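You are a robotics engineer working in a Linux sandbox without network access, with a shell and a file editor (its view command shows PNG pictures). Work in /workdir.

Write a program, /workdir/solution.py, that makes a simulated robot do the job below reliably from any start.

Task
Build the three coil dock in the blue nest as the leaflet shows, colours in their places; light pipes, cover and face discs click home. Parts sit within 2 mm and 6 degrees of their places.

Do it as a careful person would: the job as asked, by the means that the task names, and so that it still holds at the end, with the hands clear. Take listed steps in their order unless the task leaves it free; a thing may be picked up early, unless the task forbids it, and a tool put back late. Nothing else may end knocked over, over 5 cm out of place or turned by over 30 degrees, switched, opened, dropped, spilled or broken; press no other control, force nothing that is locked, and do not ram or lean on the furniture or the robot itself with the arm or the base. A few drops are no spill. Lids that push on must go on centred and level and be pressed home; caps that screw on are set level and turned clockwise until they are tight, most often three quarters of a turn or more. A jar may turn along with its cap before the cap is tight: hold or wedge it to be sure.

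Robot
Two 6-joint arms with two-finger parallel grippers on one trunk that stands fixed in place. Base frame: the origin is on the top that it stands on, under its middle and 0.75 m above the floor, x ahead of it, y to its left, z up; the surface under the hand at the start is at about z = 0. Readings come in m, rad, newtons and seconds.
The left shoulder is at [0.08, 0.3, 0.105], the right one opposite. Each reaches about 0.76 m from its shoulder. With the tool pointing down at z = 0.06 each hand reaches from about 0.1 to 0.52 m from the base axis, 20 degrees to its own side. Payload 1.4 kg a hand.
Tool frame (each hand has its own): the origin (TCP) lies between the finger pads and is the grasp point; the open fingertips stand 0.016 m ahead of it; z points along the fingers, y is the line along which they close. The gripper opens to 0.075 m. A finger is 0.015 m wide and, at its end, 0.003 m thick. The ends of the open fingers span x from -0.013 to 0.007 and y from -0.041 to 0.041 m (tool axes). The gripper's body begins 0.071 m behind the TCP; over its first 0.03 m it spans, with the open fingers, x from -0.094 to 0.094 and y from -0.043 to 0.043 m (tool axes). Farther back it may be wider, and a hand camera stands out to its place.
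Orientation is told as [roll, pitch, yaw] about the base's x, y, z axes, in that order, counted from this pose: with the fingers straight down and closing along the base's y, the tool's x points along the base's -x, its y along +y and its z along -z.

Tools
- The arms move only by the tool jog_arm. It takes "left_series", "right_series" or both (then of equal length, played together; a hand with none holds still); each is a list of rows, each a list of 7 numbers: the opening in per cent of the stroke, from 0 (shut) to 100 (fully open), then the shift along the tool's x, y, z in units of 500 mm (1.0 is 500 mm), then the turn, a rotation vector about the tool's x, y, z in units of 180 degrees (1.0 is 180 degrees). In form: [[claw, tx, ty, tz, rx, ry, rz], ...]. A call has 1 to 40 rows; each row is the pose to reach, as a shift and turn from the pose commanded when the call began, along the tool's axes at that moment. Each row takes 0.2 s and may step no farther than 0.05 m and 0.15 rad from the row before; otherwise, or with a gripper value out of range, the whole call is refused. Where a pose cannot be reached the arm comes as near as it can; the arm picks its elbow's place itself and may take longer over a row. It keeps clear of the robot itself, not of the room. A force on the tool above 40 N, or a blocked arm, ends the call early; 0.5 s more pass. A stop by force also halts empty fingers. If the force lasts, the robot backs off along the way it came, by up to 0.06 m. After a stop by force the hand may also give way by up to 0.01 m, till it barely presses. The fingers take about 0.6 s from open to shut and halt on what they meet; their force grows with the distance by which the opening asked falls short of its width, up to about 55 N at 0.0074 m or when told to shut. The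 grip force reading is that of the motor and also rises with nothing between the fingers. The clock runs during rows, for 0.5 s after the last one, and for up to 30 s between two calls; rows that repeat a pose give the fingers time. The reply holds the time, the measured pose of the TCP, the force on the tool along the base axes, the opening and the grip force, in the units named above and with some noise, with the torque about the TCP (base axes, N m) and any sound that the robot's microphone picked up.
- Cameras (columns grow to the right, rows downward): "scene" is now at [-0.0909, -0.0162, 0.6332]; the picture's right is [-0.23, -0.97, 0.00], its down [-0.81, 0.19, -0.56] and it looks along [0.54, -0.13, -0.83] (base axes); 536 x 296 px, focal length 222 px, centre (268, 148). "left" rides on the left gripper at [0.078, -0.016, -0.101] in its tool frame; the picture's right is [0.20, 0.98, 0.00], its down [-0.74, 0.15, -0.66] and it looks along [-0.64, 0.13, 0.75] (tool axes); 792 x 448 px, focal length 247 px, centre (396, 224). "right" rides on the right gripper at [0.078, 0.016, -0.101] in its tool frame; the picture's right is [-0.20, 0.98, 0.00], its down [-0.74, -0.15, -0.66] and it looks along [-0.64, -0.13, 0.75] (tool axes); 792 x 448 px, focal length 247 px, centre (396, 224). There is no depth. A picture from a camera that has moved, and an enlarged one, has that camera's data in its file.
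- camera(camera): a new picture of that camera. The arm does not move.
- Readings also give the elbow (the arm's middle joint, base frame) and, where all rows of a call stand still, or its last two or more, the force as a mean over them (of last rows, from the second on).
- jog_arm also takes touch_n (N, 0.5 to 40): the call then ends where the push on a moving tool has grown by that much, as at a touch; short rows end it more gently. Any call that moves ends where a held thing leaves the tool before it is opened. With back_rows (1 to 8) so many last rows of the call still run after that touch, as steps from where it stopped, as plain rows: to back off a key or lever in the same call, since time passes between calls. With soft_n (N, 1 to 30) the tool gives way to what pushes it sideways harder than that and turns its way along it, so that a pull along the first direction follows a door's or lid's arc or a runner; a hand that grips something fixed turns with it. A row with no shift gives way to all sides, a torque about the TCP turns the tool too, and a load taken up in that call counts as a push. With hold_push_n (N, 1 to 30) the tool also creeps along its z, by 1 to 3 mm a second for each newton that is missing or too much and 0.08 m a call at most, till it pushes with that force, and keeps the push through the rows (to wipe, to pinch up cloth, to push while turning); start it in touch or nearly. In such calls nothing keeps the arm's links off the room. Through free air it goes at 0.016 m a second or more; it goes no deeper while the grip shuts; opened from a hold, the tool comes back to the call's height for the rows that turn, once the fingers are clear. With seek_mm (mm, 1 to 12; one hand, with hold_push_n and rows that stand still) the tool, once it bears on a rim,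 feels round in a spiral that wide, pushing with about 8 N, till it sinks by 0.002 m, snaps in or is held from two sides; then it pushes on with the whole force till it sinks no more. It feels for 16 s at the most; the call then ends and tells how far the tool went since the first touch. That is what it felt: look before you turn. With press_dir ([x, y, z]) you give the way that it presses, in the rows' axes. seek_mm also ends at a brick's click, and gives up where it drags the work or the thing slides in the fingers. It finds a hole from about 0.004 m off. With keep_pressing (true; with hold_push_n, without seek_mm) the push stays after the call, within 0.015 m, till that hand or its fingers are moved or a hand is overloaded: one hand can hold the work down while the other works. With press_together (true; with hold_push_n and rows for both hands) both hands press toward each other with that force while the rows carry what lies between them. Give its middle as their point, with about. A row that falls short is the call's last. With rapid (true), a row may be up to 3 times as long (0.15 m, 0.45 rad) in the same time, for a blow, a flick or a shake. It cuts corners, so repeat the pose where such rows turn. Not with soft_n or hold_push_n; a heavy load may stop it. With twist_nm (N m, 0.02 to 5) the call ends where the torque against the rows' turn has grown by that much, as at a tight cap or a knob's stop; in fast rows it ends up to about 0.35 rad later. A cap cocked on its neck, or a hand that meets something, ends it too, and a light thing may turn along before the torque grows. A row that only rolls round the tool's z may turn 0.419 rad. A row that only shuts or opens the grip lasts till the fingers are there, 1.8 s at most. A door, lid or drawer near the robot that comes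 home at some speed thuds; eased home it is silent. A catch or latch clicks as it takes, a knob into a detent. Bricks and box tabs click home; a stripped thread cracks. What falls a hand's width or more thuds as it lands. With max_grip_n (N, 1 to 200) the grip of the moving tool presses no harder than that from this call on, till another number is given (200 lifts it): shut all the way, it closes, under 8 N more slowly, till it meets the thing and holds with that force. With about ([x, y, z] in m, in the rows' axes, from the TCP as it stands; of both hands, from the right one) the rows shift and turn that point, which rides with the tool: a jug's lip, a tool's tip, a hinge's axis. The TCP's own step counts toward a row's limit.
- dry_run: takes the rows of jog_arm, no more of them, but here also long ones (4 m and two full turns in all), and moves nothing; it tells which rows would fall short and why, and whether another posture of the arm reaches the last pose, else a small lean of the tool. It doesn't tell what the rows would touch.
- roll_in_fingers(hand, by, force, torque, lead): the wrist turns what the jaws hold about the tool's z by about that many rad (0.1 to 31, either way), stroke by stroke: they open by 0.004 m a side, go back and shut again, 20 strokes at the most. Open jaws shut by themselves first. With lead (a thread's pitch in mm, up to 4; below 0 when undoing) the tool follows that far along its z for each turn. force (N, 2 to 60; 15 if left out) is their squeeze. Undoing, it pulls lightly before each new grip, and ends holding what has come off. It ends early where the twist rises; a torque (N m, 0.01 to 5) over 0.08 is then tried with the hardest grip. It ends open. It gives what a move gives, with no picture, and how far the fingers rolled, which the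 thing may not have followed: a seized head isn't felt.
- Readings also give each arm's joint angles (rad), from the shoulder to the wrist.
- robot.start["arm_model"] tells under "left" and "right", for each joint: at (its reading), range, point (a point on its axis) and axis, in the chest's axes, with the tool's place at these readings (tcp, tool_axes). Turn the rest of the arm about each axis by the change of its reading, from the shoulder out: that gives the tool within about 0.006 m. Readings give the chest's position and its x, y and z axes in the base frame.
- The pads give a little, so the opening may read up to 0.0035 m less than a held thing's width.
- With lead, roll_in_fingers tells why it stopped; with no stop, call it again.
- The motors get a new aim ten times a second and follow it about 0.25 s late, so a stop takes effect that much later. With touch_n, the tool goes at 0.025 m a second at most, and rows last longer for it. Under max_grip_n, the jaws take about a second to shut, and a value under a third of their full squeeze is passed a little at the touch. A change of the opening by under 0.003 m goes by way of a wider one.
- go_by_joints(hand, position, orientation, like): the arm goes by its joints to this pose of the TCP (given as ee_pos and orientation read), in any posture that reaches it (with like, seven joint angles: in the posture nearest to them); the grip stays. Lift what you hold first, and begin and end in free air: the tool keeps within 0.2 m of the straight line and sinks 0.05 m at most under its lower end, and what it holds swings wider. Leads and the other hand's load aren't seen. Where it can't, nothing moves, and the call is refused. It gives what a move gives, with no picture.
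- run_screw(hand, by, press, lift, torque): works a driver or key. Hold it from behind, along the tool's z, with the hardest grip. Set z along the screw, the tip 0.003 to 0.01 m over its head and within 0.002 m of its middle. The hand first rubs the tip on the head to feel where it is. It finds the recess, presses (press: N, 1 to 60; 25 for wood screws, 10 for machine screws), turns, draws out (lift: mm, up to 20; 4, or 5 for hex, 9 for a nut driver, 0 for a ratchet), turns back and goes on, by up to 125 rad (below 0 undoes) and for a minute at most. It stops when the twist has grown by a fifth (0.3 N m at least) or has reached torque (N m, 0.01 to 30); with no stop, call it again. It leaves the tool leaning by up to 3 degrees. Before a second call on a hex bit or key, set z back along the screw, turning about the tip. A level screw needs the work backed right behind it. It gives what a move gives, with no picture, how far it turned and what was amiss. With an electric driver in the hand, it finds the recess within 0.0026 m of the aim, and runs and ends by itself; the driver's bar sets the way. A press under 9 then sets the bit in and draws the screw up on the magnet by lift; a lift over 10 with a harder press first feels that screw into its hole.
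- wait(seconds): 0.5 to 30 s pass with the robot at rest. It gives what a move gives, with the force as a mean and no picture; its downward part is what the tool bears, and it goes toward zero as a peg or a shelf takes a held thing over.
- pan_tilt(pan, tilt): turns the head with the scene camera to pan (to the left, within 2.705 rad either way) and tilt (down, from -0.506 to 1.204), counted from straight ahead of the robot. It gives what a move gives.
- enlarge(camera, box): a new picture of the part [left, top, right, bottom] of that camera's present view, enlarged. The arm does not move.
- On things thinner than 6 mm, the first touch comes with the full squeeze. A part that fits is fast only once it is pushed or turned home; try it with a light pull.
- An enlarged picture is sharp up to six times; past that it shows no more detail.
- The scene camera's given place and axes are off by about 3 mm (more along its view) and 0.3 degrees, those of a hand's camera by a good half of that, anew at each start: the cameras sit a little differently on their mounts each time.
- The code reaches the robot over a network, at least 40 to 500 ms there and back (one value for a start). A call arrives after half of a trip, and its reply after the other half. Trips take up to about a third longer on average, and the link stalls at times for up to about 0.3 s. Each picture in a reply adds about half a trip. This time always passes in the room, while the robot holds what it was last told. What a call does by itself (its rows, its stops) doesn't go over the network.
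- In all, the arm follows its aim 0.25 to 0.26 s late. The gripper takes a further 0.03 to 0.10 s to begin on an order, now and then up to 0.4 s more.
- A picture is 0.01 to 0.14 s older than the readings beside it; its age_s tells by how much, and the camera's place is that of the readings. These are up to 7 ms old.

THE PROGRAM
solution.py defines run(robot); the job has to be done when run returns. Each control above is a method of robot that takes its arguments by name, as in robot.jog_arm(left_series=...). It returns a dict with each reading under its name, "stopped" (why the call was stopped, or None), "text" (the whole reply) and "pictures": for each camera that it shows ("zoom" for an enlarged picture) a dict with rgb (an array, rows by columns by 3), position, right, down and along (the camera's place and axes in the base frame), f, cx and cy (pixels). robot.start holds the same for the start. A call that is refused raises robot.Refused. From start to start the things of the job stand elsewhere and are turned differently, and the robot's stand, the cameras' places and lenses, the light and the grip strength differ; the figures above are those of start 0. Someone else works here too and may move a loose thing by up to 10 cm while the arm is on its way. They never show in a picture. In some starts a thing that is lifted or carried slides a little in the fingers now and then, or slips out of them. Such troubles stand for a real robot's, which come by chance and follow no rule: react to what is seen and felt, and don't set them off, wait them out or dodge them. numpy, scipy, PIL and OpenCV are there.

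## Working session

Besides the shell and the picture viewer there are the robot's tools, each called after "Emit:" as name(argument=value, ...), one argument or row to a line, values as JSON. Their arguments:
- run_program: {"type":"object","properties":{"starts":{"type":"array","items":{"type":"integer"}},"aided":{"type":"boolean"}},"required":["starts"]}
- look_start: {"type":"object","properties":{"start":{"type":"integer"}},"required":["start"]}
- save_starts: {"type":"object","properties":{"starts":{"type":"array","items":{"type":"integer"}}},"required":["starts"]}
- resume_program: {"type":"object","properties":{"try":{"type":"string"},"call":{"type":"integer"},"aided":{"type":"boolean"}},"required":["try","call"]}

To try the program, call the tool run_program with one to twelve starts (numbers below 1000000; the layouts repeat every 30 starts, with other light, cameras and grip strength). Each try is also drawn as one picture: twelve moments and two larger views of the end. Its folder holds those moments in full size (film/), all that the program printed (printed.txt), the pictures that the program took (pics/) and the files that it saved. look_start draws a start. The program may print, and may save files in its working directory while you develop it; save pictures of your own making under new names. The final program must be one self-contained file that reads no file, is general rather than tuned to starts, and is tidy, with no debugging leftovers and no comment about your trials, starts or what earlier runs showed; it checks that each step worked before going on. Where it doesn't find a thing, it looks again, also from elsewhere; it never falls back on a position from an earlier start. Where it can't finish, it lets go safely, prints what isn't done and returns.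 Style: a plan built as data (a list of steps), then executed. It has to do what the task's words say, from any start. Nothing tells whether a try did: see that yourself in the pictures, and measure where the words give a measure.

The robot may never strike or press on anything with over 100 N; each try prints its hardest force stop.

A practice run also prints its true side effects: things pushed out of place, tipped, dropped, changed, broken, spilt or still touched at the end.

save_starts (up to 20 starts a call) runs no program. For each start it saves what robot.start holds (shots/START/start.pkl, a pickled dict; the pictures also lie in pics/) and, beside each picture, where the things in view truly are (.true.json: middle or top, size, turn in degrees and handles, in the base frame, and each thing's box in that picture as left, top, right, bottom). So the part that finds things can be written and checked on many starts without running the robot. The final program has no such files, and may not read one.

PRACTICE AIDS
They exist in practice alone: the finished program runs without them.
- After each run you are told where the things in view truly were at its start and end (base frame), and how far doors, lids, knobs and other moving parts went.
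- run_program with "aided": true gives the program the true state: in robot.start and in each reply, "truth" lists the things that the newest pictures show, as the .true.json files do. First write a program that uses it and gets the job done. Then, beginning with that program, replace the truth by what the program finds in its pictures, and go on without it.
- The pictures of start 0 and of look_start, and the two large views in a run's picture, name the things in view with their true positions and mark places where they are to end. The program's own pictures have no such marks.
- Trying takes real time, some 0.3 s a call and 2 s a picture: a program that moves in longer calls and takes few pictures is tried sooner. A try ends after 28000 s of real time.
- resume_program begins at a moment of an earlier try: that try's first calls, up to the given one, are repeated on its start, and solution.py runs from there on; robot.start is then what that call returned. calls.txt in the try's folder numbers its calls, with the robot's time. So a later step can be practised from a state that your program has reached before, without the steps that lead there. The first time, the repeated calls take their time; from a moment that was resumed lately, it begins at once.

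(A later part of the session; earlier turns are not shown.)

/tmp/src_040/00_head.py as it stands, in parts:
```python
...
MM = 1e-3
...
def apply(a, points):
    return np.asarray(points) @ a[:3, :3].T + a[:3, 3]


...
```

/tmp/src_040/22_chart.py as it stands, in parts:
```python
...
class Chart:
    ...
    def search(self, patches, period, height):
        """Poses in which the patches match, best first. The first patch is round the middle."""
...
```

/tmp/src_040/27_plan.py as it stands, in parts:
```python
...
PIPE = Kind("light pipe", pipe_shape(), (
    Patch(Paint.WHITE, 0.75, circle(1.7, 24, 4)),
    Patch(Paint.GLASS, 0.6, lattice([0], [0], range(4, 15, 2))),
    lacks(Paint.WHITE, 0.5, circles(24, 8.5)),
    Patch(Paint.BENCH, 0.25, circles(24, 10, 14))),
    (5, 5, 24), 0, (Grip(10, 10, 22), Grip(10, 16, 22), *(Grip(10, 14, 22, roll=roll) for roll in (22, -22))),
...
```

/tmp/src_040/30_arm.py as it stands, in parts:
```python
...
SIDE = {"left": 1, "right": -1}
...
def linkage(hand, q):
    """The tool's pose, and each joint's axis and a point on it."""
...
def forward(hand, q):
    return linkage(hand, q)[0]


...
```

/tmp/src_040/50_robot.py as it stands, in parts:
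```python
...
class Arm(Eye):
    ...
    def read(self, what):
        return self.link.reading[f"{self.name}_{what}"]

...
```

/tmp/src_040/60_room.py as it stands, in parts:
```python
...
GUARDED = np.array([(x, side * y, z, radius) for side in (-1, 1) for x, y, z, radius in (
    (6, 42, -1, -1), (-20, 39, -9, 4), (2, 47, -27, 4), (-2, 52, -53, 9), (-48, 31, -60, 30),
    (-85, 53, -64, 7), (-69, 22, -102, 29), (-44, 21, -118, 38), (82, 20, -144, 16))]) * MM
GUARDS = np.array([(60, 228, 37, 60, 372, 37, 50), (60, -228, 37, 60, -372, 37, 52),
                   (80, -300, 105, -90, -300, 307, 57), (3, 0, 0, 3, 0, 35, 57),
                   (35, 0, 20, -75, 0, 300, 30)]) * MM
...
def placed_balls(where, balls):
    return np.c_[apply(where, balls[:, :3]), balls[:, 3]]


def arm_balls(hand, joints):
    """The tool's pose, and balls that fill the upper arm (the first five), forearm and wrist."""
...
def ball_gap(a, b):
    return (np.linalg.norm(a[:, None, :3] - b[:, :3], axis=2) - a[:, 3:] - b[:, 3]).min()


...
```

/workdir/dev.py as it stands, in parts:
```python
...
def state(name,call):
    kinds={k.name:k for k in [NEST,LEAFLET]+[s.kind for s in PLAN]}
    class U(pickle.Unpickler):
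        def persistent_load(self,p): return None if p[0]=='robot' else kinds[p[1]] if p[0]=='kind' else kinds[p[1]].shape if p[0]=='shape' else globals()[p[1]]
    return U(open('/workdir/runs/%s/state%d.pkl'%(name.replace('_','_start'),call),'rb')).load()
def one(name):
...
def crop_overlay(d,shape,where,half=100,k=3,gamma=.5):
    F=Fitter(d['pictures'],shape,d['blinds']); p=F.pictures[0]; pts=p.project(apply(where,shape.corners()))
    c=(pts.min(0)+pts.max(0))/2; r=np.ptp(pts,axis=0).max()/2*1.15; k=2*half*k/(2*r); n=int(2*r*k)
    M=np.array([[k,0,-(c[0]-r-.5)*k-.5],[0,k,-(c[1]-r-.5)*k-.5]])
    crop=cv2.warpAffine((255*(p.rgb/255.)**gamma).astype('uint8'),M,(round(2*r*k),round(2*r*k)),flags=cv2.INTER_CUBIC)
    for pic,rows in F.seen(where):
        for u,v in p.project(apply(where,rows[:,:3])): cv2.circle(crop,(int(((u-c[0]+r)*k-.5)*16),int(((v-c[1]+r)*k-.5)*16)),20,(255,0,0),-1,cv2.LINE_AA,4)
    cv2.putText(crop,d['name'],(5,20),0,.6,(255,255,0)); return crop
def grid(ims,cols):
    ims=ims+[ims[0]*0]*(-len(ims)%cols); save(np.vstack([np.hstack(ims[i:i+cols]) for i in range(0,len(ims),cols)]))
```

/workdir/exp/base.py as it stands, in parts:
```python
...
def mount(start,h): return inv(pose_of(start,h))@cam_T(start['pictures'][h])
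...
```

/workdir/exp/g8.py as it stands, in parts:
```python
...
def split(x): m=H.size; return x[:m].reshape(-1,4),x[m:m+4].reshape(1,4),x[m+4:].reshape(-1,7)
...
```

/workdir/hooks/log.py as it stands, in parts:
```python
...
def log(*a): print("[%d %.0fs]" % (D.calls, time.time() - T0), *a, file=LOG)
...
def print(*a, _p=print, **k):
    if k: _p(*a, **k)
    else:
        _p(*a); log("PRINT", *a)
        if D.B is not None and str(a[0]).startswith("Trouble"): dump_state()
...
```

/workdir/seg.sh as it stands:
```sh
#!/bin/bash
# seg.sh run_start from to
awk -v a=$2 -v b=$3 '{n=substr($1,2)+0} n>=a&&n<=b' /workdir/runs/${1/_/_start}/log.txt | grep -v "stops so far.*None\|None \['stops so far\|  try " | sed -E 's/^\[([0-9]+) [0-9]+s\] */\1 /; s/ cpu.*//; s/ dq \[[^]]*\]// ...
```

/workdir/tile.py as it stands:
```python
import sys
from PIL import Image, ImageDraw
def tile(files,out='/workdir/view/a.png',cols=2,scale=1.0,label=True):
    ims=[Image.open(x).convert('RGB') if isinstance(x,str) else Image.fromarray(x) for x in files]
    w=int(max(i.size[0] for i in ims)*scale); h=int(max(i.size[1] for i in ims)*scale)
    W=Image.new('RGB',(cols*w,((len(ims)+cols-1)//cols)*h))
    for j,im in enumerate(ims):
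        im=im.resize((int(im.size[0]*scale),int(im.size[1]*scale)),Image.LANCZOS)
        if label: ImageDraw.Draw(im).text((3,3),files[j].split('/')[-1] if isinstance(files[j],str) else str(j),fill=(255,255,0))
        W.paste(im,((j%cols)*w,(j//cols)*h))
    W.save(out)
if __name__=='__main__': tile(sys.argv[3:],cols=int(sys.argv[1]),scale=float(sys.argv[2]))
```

```bash
cd /workdir && sed -n 197,338p runs/040_start279/log.txt | grep -v "nest" | sed -E 's/ dq \[[^]]*\]//; s/ err .*//; s/ cpu.*//' | cut -c1-130 | grep -v SCAN
```

```text
[179 438s]   try scene light pipe [0.18 0.15] yaw 0 0.83
[179 439s]   try scene light pipe [0.35 0.64] yaw 0 0.59
[179 439s]   try scene light pipe [0.19 0.63] yaw 0 0.67
[179 439s]   try scene light pipe [0.2  0.01] yaw 0 0.56
[179 439s]   try scene light pipe [0.35 0.48] yaw 0 0.66
[179 439s]   try scene light pipe [0.2  0.63] yaw 0 0.66
[193 453s]   try scene light pipe [0.18 0.15] yaw 0 0.83
[193 454s]   try scene light pipe [0.2 0. ] yaw 0 0.63
[193 454s]   try scene light pipe [ 0.2  -0.06] yaw 0 0.62
[194 462s]   move left n=37  at [169.7 162.1 148.6]
[200 471s]   try left light pipe [0.18 0.15] yaw 0 0.71
[202 482s]   move left n=57  at [179.3 591.  141.6]
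[209 495s]   move left n=19  at [314.8 454.5 141.9]
[217 514s]   move left n=47  at [189.5  15.5 149. ]
[225 534s]   move left n=71  at [ 99.3 697.8 144.6]
[231 544s]   move left n=29  at [ 61.4 464.9 148.5]
[236 552s]   move left n=15  at [ 61.8 565.7 149.1]
[241 561s]   move left n=33  at [432.2 608.1 131.1]
[249 578s]   move left n=49  at [293.4 255.5 533. ]
[250 582s]   move right n=25  at [ 203.3 -258.8  115.7]
[255 591s]   move right n=25  at [ 291.7 -257.7  537.2]
[257 598s]   move left n=45  at [437.  447.8 144. ]
[264 611s]   move left n=36  at [218.  261.  115.6]
[268 616s]   try left light pipe [0.12 0.34] yaw 0 0.68
[268 617s]   try left light pipe [0.18 0.16] yaw 0 0.72
[270 624s]   move left n=48  at [266.3 717.9 129.5]
[276 633s]   move left n=19  at [418.7 521.3 131. ]
[284 681s]   move left n=55  at [ 127.5 -186.3  136.2]
[290 696s]   move left n=78  at [101.8 727.1 130.8]
[295 702s]   move left n=10  at [ 81.4 605.7 149. ]
[300 710s]   move left n=25  at [391.8 629.2 131.4]
[307 722s]   move left n=15  at [209.8 697.8 143.5]
[314 732s]   move left n=25  at [ 97.8 545.1 148.2]
[320 746s]   move left n=50  at [293.  256.8 534.8]
[322 752s]   move right n=42  at [ 436.5 -171.1  142.9]
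[329 767s]   move right n=39  at [ 175.8 -246.9  141.6]
[336 781s]   move right n=26  at [ 293.  -256.3  535.2]
[338 790s]   move left n=43  at [457.4 590.8 115.5]
[345 811s]   move left n=58  at [113.1 114.  147.6]
[350 819s]   try left light pipe [0.18 0.15] yaw 0 0.73
[352 829s]   move left n=46  at [292.1 255.7 536.7]
[353 834s]   move right n=37  at [ 542.1 -278.8  113.7]
[359 847s]   move right n=37  at [ 295.  -257.4  536. ]
[361 854s]   move left n=41  at [400.7 138.3 143.5]
[369 870s]   move left n=41  at [294.3 257.9 534.1]
[370 875s]   move right n=38  at [ 177.5 -233.2  115.8]
[375 886s]   move right n=38  at [ 292.3 -256.2  536.4]
[376 889s]   move left n=28  at [204.6 230.4 115.6]
[380 893s]   try left light pipe [0.18 0.15] yaw 0 0.78
[380 894s]   try left light pipe [0.12 0.34] yaw 0 0.70
[380 894s]   see#104 left light pipe  OK 0.78 n=104 r(-0.2 0.3 -0.0) t(-1.3 -0.8 2.9)
[382 902s]   move left n=51  at [436.3 699.  105.3]
[388 916s]   move left n=51  at [294.3 255.6 533.6]
[390 924s]   move right n=47  at [554.6 -87.  113.1]
[397 941s]   move right n=47  at [ 295.3 -257.7  534.7]
[398 947s]   move left n=33  at [376.3 317.7 142.6]
[405 962s]   move left n=33  at [291.2 257.5 535.8]
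[407 971s]   move right n=48  at [135.  -56.6 147.8]
[415 987s]   move right n=48  at [ 293.  -257.7  536. ]
[417 996s]   move left n=56  at [ 41.7 636.7 143.6]
[422 1006s]   move left n=31  at [425.7 683.  137.7]
[428 1023s]   move left n=49  at [294.  255.3 534.8]
[429 1029s]   move right n=33  at [ 299.1 -202.   140.8]
[436 1043s]   move right n=32  at [ 292.5 -257.5  537. ]
[437 1049s]   move left n=32  at [182.8 376.5 115.5]
[441 1055s]   try left light pipe [0.12 0.34] yaw 0 0.77
[441 1055s]   see#113 left light pipe  OK 0.77 n=104 r(0.5 1.0 0.0) t(-0.4 -1.0 3.9)
[441 1055s] SURVEYED missing []
```

```bash
cd /workdir && cat > /tmp/d5.py <<'E'
exec(open('/workdir/dev.py').read())
def table(arm,joints):
    tool, _, points = linkage(arm.name, joints - arm.errors[0])
    rods = np.vstack([GUARDS * SIDE[arm.name] ** np.array([0, 1, 0, 0, 1, 0, 0]), np.r_[points[1], points[2], 54 * MM]])
    offsets, spans = apply(tool, GUARDED[:, :3])[:, None] - rods[:, :3], rods[:, 3:6] - rods[:, :3]
    shares = ((offsets * spans).sum(2) / (spans ** 2).sum(1)).clip(0, 1)
    return (np.linalg.norm(offsets - shares[..., None] * spans, axis=2) - rods[:, 6] - GUARDED[:, 3:])/MM
for c in (276,280,284):
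    B=state('040_293',c); arm,other=B.arms
    T=table(arm,arm.joints); i,j=np.unravel_index(T.argmin(),T.shape)
    print(c,'tool',arm.tool[:3,3],'axes z',arm.tool[:3,2],'x',arm.tool[:3,0],'min gap %.1f'%T.min(),'ball',GUARDED[i]/MM,'rod',j,'per rod',T.min(0).round(0))
    print('   other joints',other.motors,'motors',arm.motors)
    _,_,P=linkage('right',other.motors); _,_,Q=linkage('left',arm.motors)
    print('   other pts',P.round(3).tolist()); print('   own pts',Q.round(3).tolist())
    L=arm_balls('left',arm.motors)[1]; O=arm_balls('right',other.motors)[1]
    print('   link gaps',[round(ball_gap(l[None],O)/MM) for l in L], 'hand', [round(ball_gap(b[None],O)/MM) for b in placed_balls(forward('left',arm.motors),GUARDED)])
    print('   cam',apply(forward('left',arm.motors),arm.mount[:3,3]))
E
python /tmp/d5.py; ls exp/g*.py; grep -h "the other arm" runs/0[234]*/log.txt | wc -l; grep -l "the other arm" runs/0[234]*/log.txt
```

```text
276 tool [ 0.043 -0.183  0.068] axes z [ 0.109 -0.034 -0.993] x [ 0.848 -0.519  0.111] min gap 16.4 ball [  82.   20. -144.   16.] rod 2 per rod [292.  24.  16.  74.  62. 173.]
   other joints [-0.073 -0.706  1.552  0.675  1.546  1.436] motors [ 1.765  0.769  0.97   1.313  1.645 -1.974]
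   other pts [[0.06, -0.3, 0.105], [0.08, -0.301, 0.105], [-0.091, -0.289, 0.306], [0.052, -0.299, 0.513], [0.126, -0.305, 0.517], [0.126, -0.305, 0.517]]
   own pts [[0.06, 0.3, 0.105], [0.056, 0.28, 0.105], [0.021, 0.1, 0.295], [-0.028, -0.147, 0.313], [-0.029, -0.153, 0.239], [-0.029, -0.153, 0.239]]
   link gaps [497, 450, 403, 352, 285, 237, 175, 112, 51, 14] hand [104, 118, 106, 105, 98, 164, 102, 76, 68, 65, 77, 48, 39, 63, 105, 74, 45, 34]
   cam [ 0.085 -0.214  0.187]
280 tool [ 0.042 -0.184  0.085] axes z [ 0.112 -0.034 -0.993] x [ 0.847 -0.52   0.113] min gap 17.1 ball [ -2.  52. -53.   9.] rod 2 per rod [297.  35.  17.  86.  61. 164.]
   other joints [-0.073 -0.706  1.552  0.676  1.546  1.436] motors [ 1.769  0.783  0.88   1.39   1.647 -1.974]
   other pts [[0.06, -0.3, 0.105], [0.08, -0.301, 0.105], [-0.091, -0.289, 0.306], [0.052, -0.299, 0.513], [0.126, -0.305, 0.517], [0.126, -0.305, 0.517]]
   own pts [[0.06, 0.3, 0.105], [0.056, 0.28, 0.105], [0.019, 0.098, 0.292], [-0.03, -0.147, 0.329], [-0.031, -0.153, 0.256], [-0.031, -0.153, 0.256]]
   link gaps [497, 449, 402, 351, 282, 235, 173, 112, 52, 13] hand [102, 113, 102, 102, 97, 159, 100, 75, 73, 55, 70, 42, 35, 55, 99, 72, 45, 38]
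   cam [ 0.083 -0.214  0.204]
284 tool [ 0.043 -0.184  0.086] axes z [ 0.111 -0.033 -0.993] x [ 0.846 -0.521  0.111] min gap 16.9 ball [ -2.  52. -53.   9.] rod 2 per rod [297.  35.  17.  87.  61. 164.]
   other joints [-0.073 -0.705  1.551  0.676  1.546  1.436] motors [ 1.767  0.784  0.876  1.394  1.646 -1.976]
   other pts [[0.06, -0.3, 0.105], [0.08, -0.301, 0.105], [-0.091, -0.289, 0.306], [0.052, -0.299, 0.513], [0.126, -0.305, 0.517], [0.126, -0.305, 0.517]]
   own pts [[0.06, 0.3, 0.105], [0.056, 0.28, 0.105], [0.02, 0.098, 0.292], [-0.029, -0.147, 0.33], [-0.03, -0.153, 0.256], [-0.03, -0.153, 0.256]]
   link gaps [497, 449, 402, 350, 282, 235, 173, 112, 52, 13] hand [102, 113, 102, 102, 97, 159, 100, 75, 74, 55, 70, 42, 35, 55, 99, 72, 45, 38]
   cam [ 0.083 -0.214  0.204]
exp/g1.py
exp/g10.py
exp/g11.py
exp/g12.py
exp/g13.py
exp/g15.py
exp/g16.py
exp/g17.py
exp/g2.py
exp/g3.py
exp/g4.py
exp/g5.py
exp/g6.py
exp/g7.py
exp/g8.py
exp/g9.py
32
runs/023_start111/log.txt
runs/040_start293/log.txt
```

```bash
cd /workdir && ./seg.sh 040_279 441 523 120 | grep "light pipe"; cat > /tmp/d6.py <<'E'
import re,glob,numpy as np,collections
rows=collections.defaultdict(list)
for f in sorted(glob.glob('/workdir/runs/0[2-4]*/log.txt')):
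    if int(f.split('/')[-2][:3])<25: continue
    L=open(f).read().split('\n'); takes=[]
    for i,l in enumerate(L):
        m=re.search(r'TAKE (.*?) \[(\S+), (\S+), ',l)
        if m:
            nxt=' '.join(L[i+1:i+12]); ok='is not where' not in nxt
            if ok: takes.append((m[1],float(m[2]),float(m[3]),i))
    for i,l in enumerate(L):
        m=re.search(r'try (\S+) (.*?) \[\s*(\S+)\s+(\S+?)\s*\] yaw \S+ (\S+)',l)
        if m and m[2] not in('nest','leaflet'):
            x,y=float(m[3]),float(m[4]); true=any(k==m[2] and np.hypot(x-a,y-b)<.03 for k,a,b,j in takes)
            rows[m[2],m[1]=='scene',true].append((float(m[5]),f.split('/')[-2],x,y))
for key in sorted(rows):
    if key[1]: continue
    v=np.array([r[0] for r in rows[key]])
    print(key,len(v),np.histogram(v,[.55,.62,.66,.70,.73,.76,.8,.84,1])[0])
print(sorted(rows['light pipe',False,False],reverse=True)[:25])
print(sorted(rows['light pipe',False,True])[:40])
E
python /tmp/d6.py
```

```text
441 see#113 left light pipe OK 0.77 n=104 r(0.5 1.0 0.0) t(-0.4 -1.0 3.9)
441 TAKE light pipe [0.184, 0.154, 0.0] tilt 0 to [0.292, 0.27, 0.024] left grip 0 cost 0.4 pitch -0 yaw 0 -> -14
443 see#114 left light pipe OK 0.85 0.85 n=105 r(-0.3 -0.1 -0.2) t(-1.8 -3.1 3.5)
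445 see#115 left light pipe OK 0.85 n=105 r(0.0 0.4 -0.1) t(-0.9 -0.6 1.4)
447 see#116 left light pipe OK 0.74 n=105 r(0.0 0.5 0.0) t(0.4 -0.1 -0.5)
450 see#117 left light pipe HELD OK 0.81 0.82 n=42 r(0.3 0.6 0.0) t(0.8 0.5 -1.4)
452 see#119 left light pipe HELD OK 0.84 0.78 n=42 r(0.1 0.1 0.0) t(0.4 0.2 -0.9)
454 see#121 left light pipe HELD OK 0.88 n=39 r(0.9 0.2 0.0) t(0.6 0.1 -1.0)
456 see#123 left light pipe HELD OK 0.86 n=42 r(-0.0 0.3 0.0) t(0.6 0.2 -1.1)
458 see#125 left light pipe HELD OK 0.88 n=40 r(0.4 0.3 0.0) t(0.5 0.1 -0.8)
460 see#127 left light pipe HELD OK 0.85 0.87 n=39 r(0.5 0.2 0.0) t(0.6 0.1 -1.0)
462 see#129 left light pipe HELD OK 0.86 n=39 r(0.5 0.2 0.0) t(0.6 0.1 -1.0)
465 INSERT light pipe True clicks 1/1 r(0.0 -0.3 0.0) t(0.8 -0.4 -1.1)
469 see#131 left light pipe OK 0.83 0.84 n=80 r(0.1 -0.5 0.0) t(-1.4 -0.5 2.6)
469 CHECK light pipe r(0.1 -0.3 0.0) t(-0.1 -0.3 0.3)
469 TAKE light pipe [0.39, 0.03, 0.0] tilt 0 to [0.293, 0.197, 0.023] left grip 0 cost 0.5 pitch -0 yaw 61 -> -29
471 see#132 left light pipe OK 0.80 0.80 n=105 r(0.3 0.4 -0.2) t(-0.2 -3.5 3.1)
473 see#133 left light pipe OK 0.76 n=105 r(0.2 0.6 -0.0) t(0.2 -0.8 1.0)
475 see#134 left light pipe OK 0.68 n=105 r(-0.1 0.2 0.1) t(0.7 0.6 -0.6)
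479 see#135 left light pipe HELD OK 0.83 0.84 n=44 r(-0.3 0.6 -0.0) t(-0.2 0.3 -1.3)
481 see#137 left light pipe HELD OK 0.87 n=44 r(-0.1 0.1 0.0) t(0.1 0.4 -0.8)
483 see#139 left light pipe HELD OK 0.86 n=43 r(0.3 0.3 0.0) t(0.1 0.4 -0.9)
485 INSERT light pipe True clicks 2/2 r(-0.1 -0.0 -0.0) t(-0.1 0.1 -0.2)
489 see#141 left light pipe OK 0.87 0.84 n=80 r(0.3 -0.2 -0.0) t(-0.2 -1.4 2.7)
489 CHECK light pipe r(0.2 -0.1 0.0) t(0.1 -0.2 0.3)
489 TAKE light pipe [0.123, 0.338, 0.0] tilt 0 to [0.295, 0.123, 0.023] left grip 2 cost 7.7 pitch -8 yaw 0 -> -44
491 see#142 left light pipe OK 0.73 0.73 n=104 r(0.3 0.6 0.0) t(-2.9 -0.5 2.4)
493 see#143 left light pipe OK 0.70 n=104 r(0.2 0.3 0.0) t(-1.2 0.8 1.8)
495 see#144 left light pipe OK 0.69 n=100 r(0.2 0.4 0.0) t(-0.8 0.2 1.6)
498 PRINT Trouble: the fingers do not get down beside the light pipe.
500 TAKE light pipe [0.123, 0.338, 0.0] tilt 0 to [0.295, 0.123, 0.023] left grip 2 cost 11.0 pitch -22 yaw -15 -> -134
503 see#145 left light pipe OK 0.84 0.84 n=104 r(0.1 0.9 -0.0) t(-2.2 0.7 2.9)
505 see#146 left light pipe OK 0.77 n=104 r(0.1 0.5 -0.0) t(-0.5 0.2 1.4)
507 see#147 left light pipe OK 0.80 n=104 r(-0.0 0.4 0.0) t(-0.4 0.1 1.3)
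510 see#148 left light pipe HELD OK 0.71 0.71 n=44 r(-1.6 -2.0 -0.0) t(1.1 -0.5 -0.6)
513 see#150 left light pipe HELD OK 0.83 0.79 n=46 r(-0.1 -0.9 -0.0) t(-0.1 0.2 0.6)
515 see#152 left light pipe HELD OK 0.83 0.81 n=45 r(0.0 -0.7 -0.0) t(-0.1 0.1 0.7)
517 see#154 left light pipe HELD OK 0.82 0.83 n=46 r(0.2 -0.3 0.0) t(-0.0 0.1 0.2)
519 INSERT light pipe True clicks 3/3 r(0.0 0.1 -0.0) t(-0.3 -0.0 -0.4)
523 see#156 left light pipe OK 0.80 0.76 n=61 r(0.1 -0.1 -0.0) t(-0.2 -0.2 2.3)
523 CHECK light pipe r(0.1 -0.0 0.0) t(0.0 -0.1 0.4)
('black face disc', False, False) 2 [2 0 0 0 0 0 0 0]
('black face disc', False, True) 13 [ 0  1  0  0  1  1  0 10]
('board', False, True) 12 [0 4 2 0 0 0 0 6]
('cover', False, False) 32 [14 10  1  3  0  1  1  2]
('cover', False, True) 26 [ 0  0  0  1  0  3  2 20]
('fan', False, False) 1 [0 0 0 0 0 0 0 1]
('fan', False, True) 15 [ 1  0  0  1  0  2  0 11]
('ferrite', False, False) 1 [1 0 0 0 0 0 0 0]
('ferrite', False, True) 86 [ 0  0  2  0  3  0  2 79]
('floor', False, True) 16 [1 1 3 1 1 1 3 5]
('grey face disc', False, False) 1 [1 0 0 0 0 0 0 0]
('grey face disc', False, True) 1 [0 0 0 0 0 0 0 1]
('heat sink', False, False) 3 [0 0 0 0 0 0 0 3]
('heat sink', False, True) 141 [  4   2   2   0   1   1   3 128]
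('light pipe', False, False) 17 [3 1 0 5 1 6 0 1]
('light pipe', False, True) 63 [ 5 12  1  8  7 22  6  2]
('pink face disc', False, False) 4 [0 0 2 0 0 1 1 0]
('pink face disc', False, True) 34 [ 3  2  1  1  3  1  0 23]
('red coil', False, True) 3 [0 0 0 0 0 1 2 0]
('yellow coil', False, True) 2 [0 0 0 0 0 0 0 2]
[(0.87, '025_start129', 0.13, 0.34), (0.79, '026_start1003', 0.2, -0.05), (0.79, '026_start1003', 0.2, -0.06), (0.79, '026_start1003', 0.19, -0.06), (0.79, '026_start1003', 0.19, -0.06), (0.78, '026_start1003', 0.2, -0.05), (0.78, '026_start1003', 0.19, -0.06), (0.75, '026_start1003', 0.2, -0.06), (0.72, '026_start1003', 0.2, -0.05), (0.71, '026_start1003', 0.19, -0.06), (0.71, '026_start1003', 0.19, -0.06), (0.7, '026_start1003', 0.19, -0.06), (0.7, '026_start1003', 0.19, -0.06), (0.62, '035_start233', 0.29, 0.74), (0.61, '035_start233', 0.29, 0.75), (0.59, '035_start233', 0.29, 0.73), (0.56, '028_start173', 0.14, 0.44)]
[(0.55, '035_start233', 0.13, -0.06), (0.56, '035_start233', 0.14, -0.06), (0.57, '035_start233', 0.14, -0.06), (0.61, '035_start233', 0.13, -0.06), (0.61, '035_start233', 0.14, -0.06), (0.62, '035_start233', 0.13, -0.06), (0.63, '035_start233', 0.13, -0.06), (0.63, '035_start233', 0.13, -0.06), (0.63, '035_start233', 0.13, -0.06), (0.63, '035_start233', 0.14, -0.06), (0.63, '035_start233', 0.14, -0.06), (0.63, '035_start233', 0.14, -0.06), (0.63, '035_start233', 0.14, -0.06), (0.63, '035_start233', 0.14, -0.06), (0.63, '035_start233', 0.14, -0.06), (0.64, '035_start233', 0.14, -0.06), (0.64, '040_start279', 0.13, 0.34), (0.68, '040_start279', 0.12, 0.34), (0.7, '040_start279', 0.12, 0.34), (0.71, '026_start1003', 0.19, -0.07), (0.71, '040_start279', 0.18, 0.15), (0.72, '026_start1003', 0.19, -0.07), (0.72, '026_start1003', 0.19, -0.07), (0.72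, '026_start1003', 0.19, -0.07), (0.72, '040_start279', 0.18, 0.15), (0.72, '040_start279', 0.18, 0.16), (0.73, '028_start173', 0.16, 0.09), (0.73, '040_start279', 0.18, 0.15), (0.74, '028_start173', 0.16, 0.08), (0.74, '028_start173', 0.16, 0.09), (0.74, '028_start173', 0.16, 0.09), (0.75, '028_start173', 0.16, 0.08), (0.75, '035_start233', 0.14, -0.06), (0.76, '028_start173', 0.16, 0.09), (0.76, '028_start173', 0.16, 0.09), (0.76, '028_start173', 0.16, 0.09), (0.76, '028_start173', 0.16, 0.09), (0.76, '028_start173', 0.16, 0.09), (0.76, '035_start233', 0.13, -0.06), (0.77, '028_start173', 0.16, 0.09)]
```

```bash
cd /workdir && cat >> /tmp/d6.py <<'E'
print()
for key in sorted(rows):
    if not key[1]: continue
    v=np.array([r[0] for r in rows[key]])
    print(key,len(v),np.histogram(v,[.55,.62,.66,.70,.73,.76,.8,.84,1])[0])
first=collections.defaultdict(list)
for f in sorted(glob.glob('/workdir/runs/0[2-4]*/log.txt')):
    if int(f.split('/')[-2][:3])<25: continue
    L=open(f).read().split('\n')
    for i,l in enumerate(L):
        m=re.search(r'TAKE (.*?) \[',l)
        if m:
            for k in L[i+1:i+10]:
                s=re.search(r'see#(\d+) \S+ %s +(OK|FAIL) (\S+) (\S+)'%m[1],k)
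                if s:
                    first[m[1]].append((max(float(x) for x in s.groups()[2:] if x[0]=='0'),s[2],f.split('/')[-2],s[1])); break
for k,v in first.items(): print(k,len(v),np.histogram([x[0] for x in v],[0,.4,.5,.55,.62,.66,.70,.73,.76,.8,.84,1])[0])
print([x for x in sorted(first['light pipe']) if x[0]<.74])
E
python /tmp/d6.py | tail -42
```

```text
[(0.55, '035_start233', 0.13, -0.06), (0.56, '035_start233', 0.14, -0.06), (0.57, '035_start233', 0.14, -0.06), (0.61, '035_start233', 0.13, -0.06), (0.61, '035_start233', 0.14, -0.06), (0.62, '035_start233', 0.13, -0.06), (0.63, '035_start233', 0.13, -0.06), (0.63, '035_start233', 0.13, -0.06), (0.63, '035_start233', 0.13, -0.06), (0.63, '035_start233', 0.14, -0.06), (0.63, '035_start233', 0.14, -0.06), (0.63, '035_start233', 0.14, -0.06), (0.63, '035_start233', 0.14, -0.06), (0.63, '035_start233', 0.14, -0.06), (0.63, '035_start233', 0.14, -0.06), (0.64, '035_start233', 0.14, -0.06), (0.64, '040_start279', 0.13, 0.34), (0.68, '040_start279', 0.12, 0.34), (0.7, '040_start279', 0.12, 0.34), (0.71, '026_start1003', 0.19, -0.07), (0.71, '040_start279', 0.18, 0.15), (0.72, '026_start1003', 0.19, -0.07), (0.72, '026_start1003', 0.19, -0.07), (0.72, '026_start1003', 0.19, -0.07), (0.72, '040_start279', 0.18, 0.15), (0.72, '040_start279', 0.18, 0.16), (0.73, '028_start173', 0.16, 0.09), (0.73, '040_start279', 0.18, 0.15), (0.74, '028_start173', 0.16, 0.08), (0.74, '028_start173', 0.16, 0.09), (0.74, '028_start173', 0.16, 0.09), (0.75, '028_start173', 0.16, 0.08), (0.75, '035_start233', 0.14, -0.06), (0.76, '028_start173', 0.16, 0.09), (0.76, '028_start173', 0.16, 0.09), (0.76, '028_start173', 0.16, 0.09), (0.76, '028_start173', 0.16, 0.09), (0.76, '028_start173', 0.16, 0.09), (0.76, '035_start233', 0.13, -0.06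), (0.77, '028_start173', 0.16, 0.09)]

('black face disc', True, False) 98 [23 30 16  4  0  1  0 24]
('black face disc', True, True) 77 [ 0  0  0  0  0  0  0 77]
('blue coil', True, False) 20 [ 0  0  0  0  0  0  1 19]
('blue coil', True, True) 84 [ 0  0  0  0  0  0  2 82]
('board', True, False) 12 [0 0 0 0 1 1 4 6]
('board', True, True) 190 [ 0  0  0  8 26 41 17 98]
('cover', True, False) 149 [ 6 56 29 22  8  8  3 17]
('cover', True, True) 69 [ 0  0  1  0  0  0  0 68]
('fan', True, False) 5 [0 0 0 0 0 0 0 5]
('fan', True, True) 93 [ 0  0  0  0  0  0  0 93]
('ferrite', True, False) 193 [24 38 30  9  8  8  0 76]
('ferrite', True, True) 249 [  0   0   0   0   0   0   0 249]
('floor', True, False) 18 [5 3 3 0 0 0 0 7]
('floor', True, True) 94 [ 0  0  0  0  0  0  0 94]
('grey face disc', True, False) 192 [26 17 21 25 20 32 22 29]
('grey face disc', True, True) 77 [ 0  0  0  0  0  0  0 77]
('heat sink', True, False) 312 [122  53  39  17  15   9   1  56]
('heat sink', True, True) 260 [  0   0   0   0   0   2   2 256]
('light pipe', True, False) 435 [53 49 77 43 44 56 39 74]
('light pipe', True, True) 337 [  0   4   4   1   0   0  24 304]
('pink face disc', True, False) 25 [ 0  0  0  0  0  0  0 25]
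('pink face disc', True, True) 76 [ 0  0  0  0  0  0  0 76]
('red coil', True, False) 19 [ 0  0  0  0  0  0  0 19]
('red coil', True, True) 82 [ 0  0  0  0  0  0  0 82]
('yellow coil', True, False) 19 [ 0  0  0  0  0  0  0 19]
('yellow coil', True, True) 82 [ 0  0  0  0  0  0  0 82]
floor 117 [ 2  0  0  0  0  1  1  1  8 23 81]
board 98 [ 0  0  0  0  0  0  0  0  3 14 81]
fan 138 [  1   0   0   0   0   0   0   0   0   0 137]
light pipe 284 [  4   0   0   2   0   3   5   3  15  41 211]
heat sink 275 [  6   0   0   0   0   0   0   0   0   1 268]
ferrite 261 [  1   0   0   1   0   0   0   0   0   0 259]
blue coil 82 [ 0  0  0  0  0  0  0  0  0  0 82]
yellow coil 83 [ 0  0  0  0  0  0  0  0  0  0 83]
red coil 84 [ 0  0  0  0  0  1  0  0  0  0 83]
cover 137 [  0   0   0   0   0   0   0   0   1   1 135]
black face disc 99 [ 0  0  0  0  0  0  2  2  5 25 65]
grey face disc 90 [ 0  0  0  0  0  0  0  0  0  1 89]
pink face disc 91 [ 1  0  0  0  0  0  0  0  0  2 88]
[(0.33, 'FAIL', '028_start173', '80'), (0.37, 'FAIL', '026_start1003', '140'), (0.37, 'FAIL', '026_start1003', '147'), (0.37, 'FAIL', '026_start1003', '94'), (0.6, 'FAIL', '026_start1003', '102'), (0.61, 'FAIL', '035_start233', '96'), (0.67, 'FAIL', '030_start203', '89'), (0.68, 'FAIL', '035_start223', '75'), (0.69, 'FAIL', '039_start259', '94'), (0.71, 'OK', '026_start115', '80'), (0.71, 'OK', '037_start262', '82'), (0.72, 'OK', '025_start116', '69'), (0.72, 'OK', '035_start233', '128'), (0.72, 'OK', '040_start293', '90'), (0.73, 'OK', '040_start279', '142')]
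```

```bash
cd /workdir && cat > /tmp/d7.py <<'E'
exec(open('/workdir/dev.py').read())
ims=[]
for n in ('035_233:96','026_1003:102','030_203:89','035_223:75','039_259:94','040_279:142','026_1003:94','028_173:80'):
    try:
        d=one(n); im=crop_overlay(d,PIPE.shape,d['pose'],half=70,k=3); ims.append(cv2.resize(im,(420,420)))
    except Exception as e: print(n,e)
grid(ims,4)
E
python /tmp/d7.py
```

```text
(no output)
```

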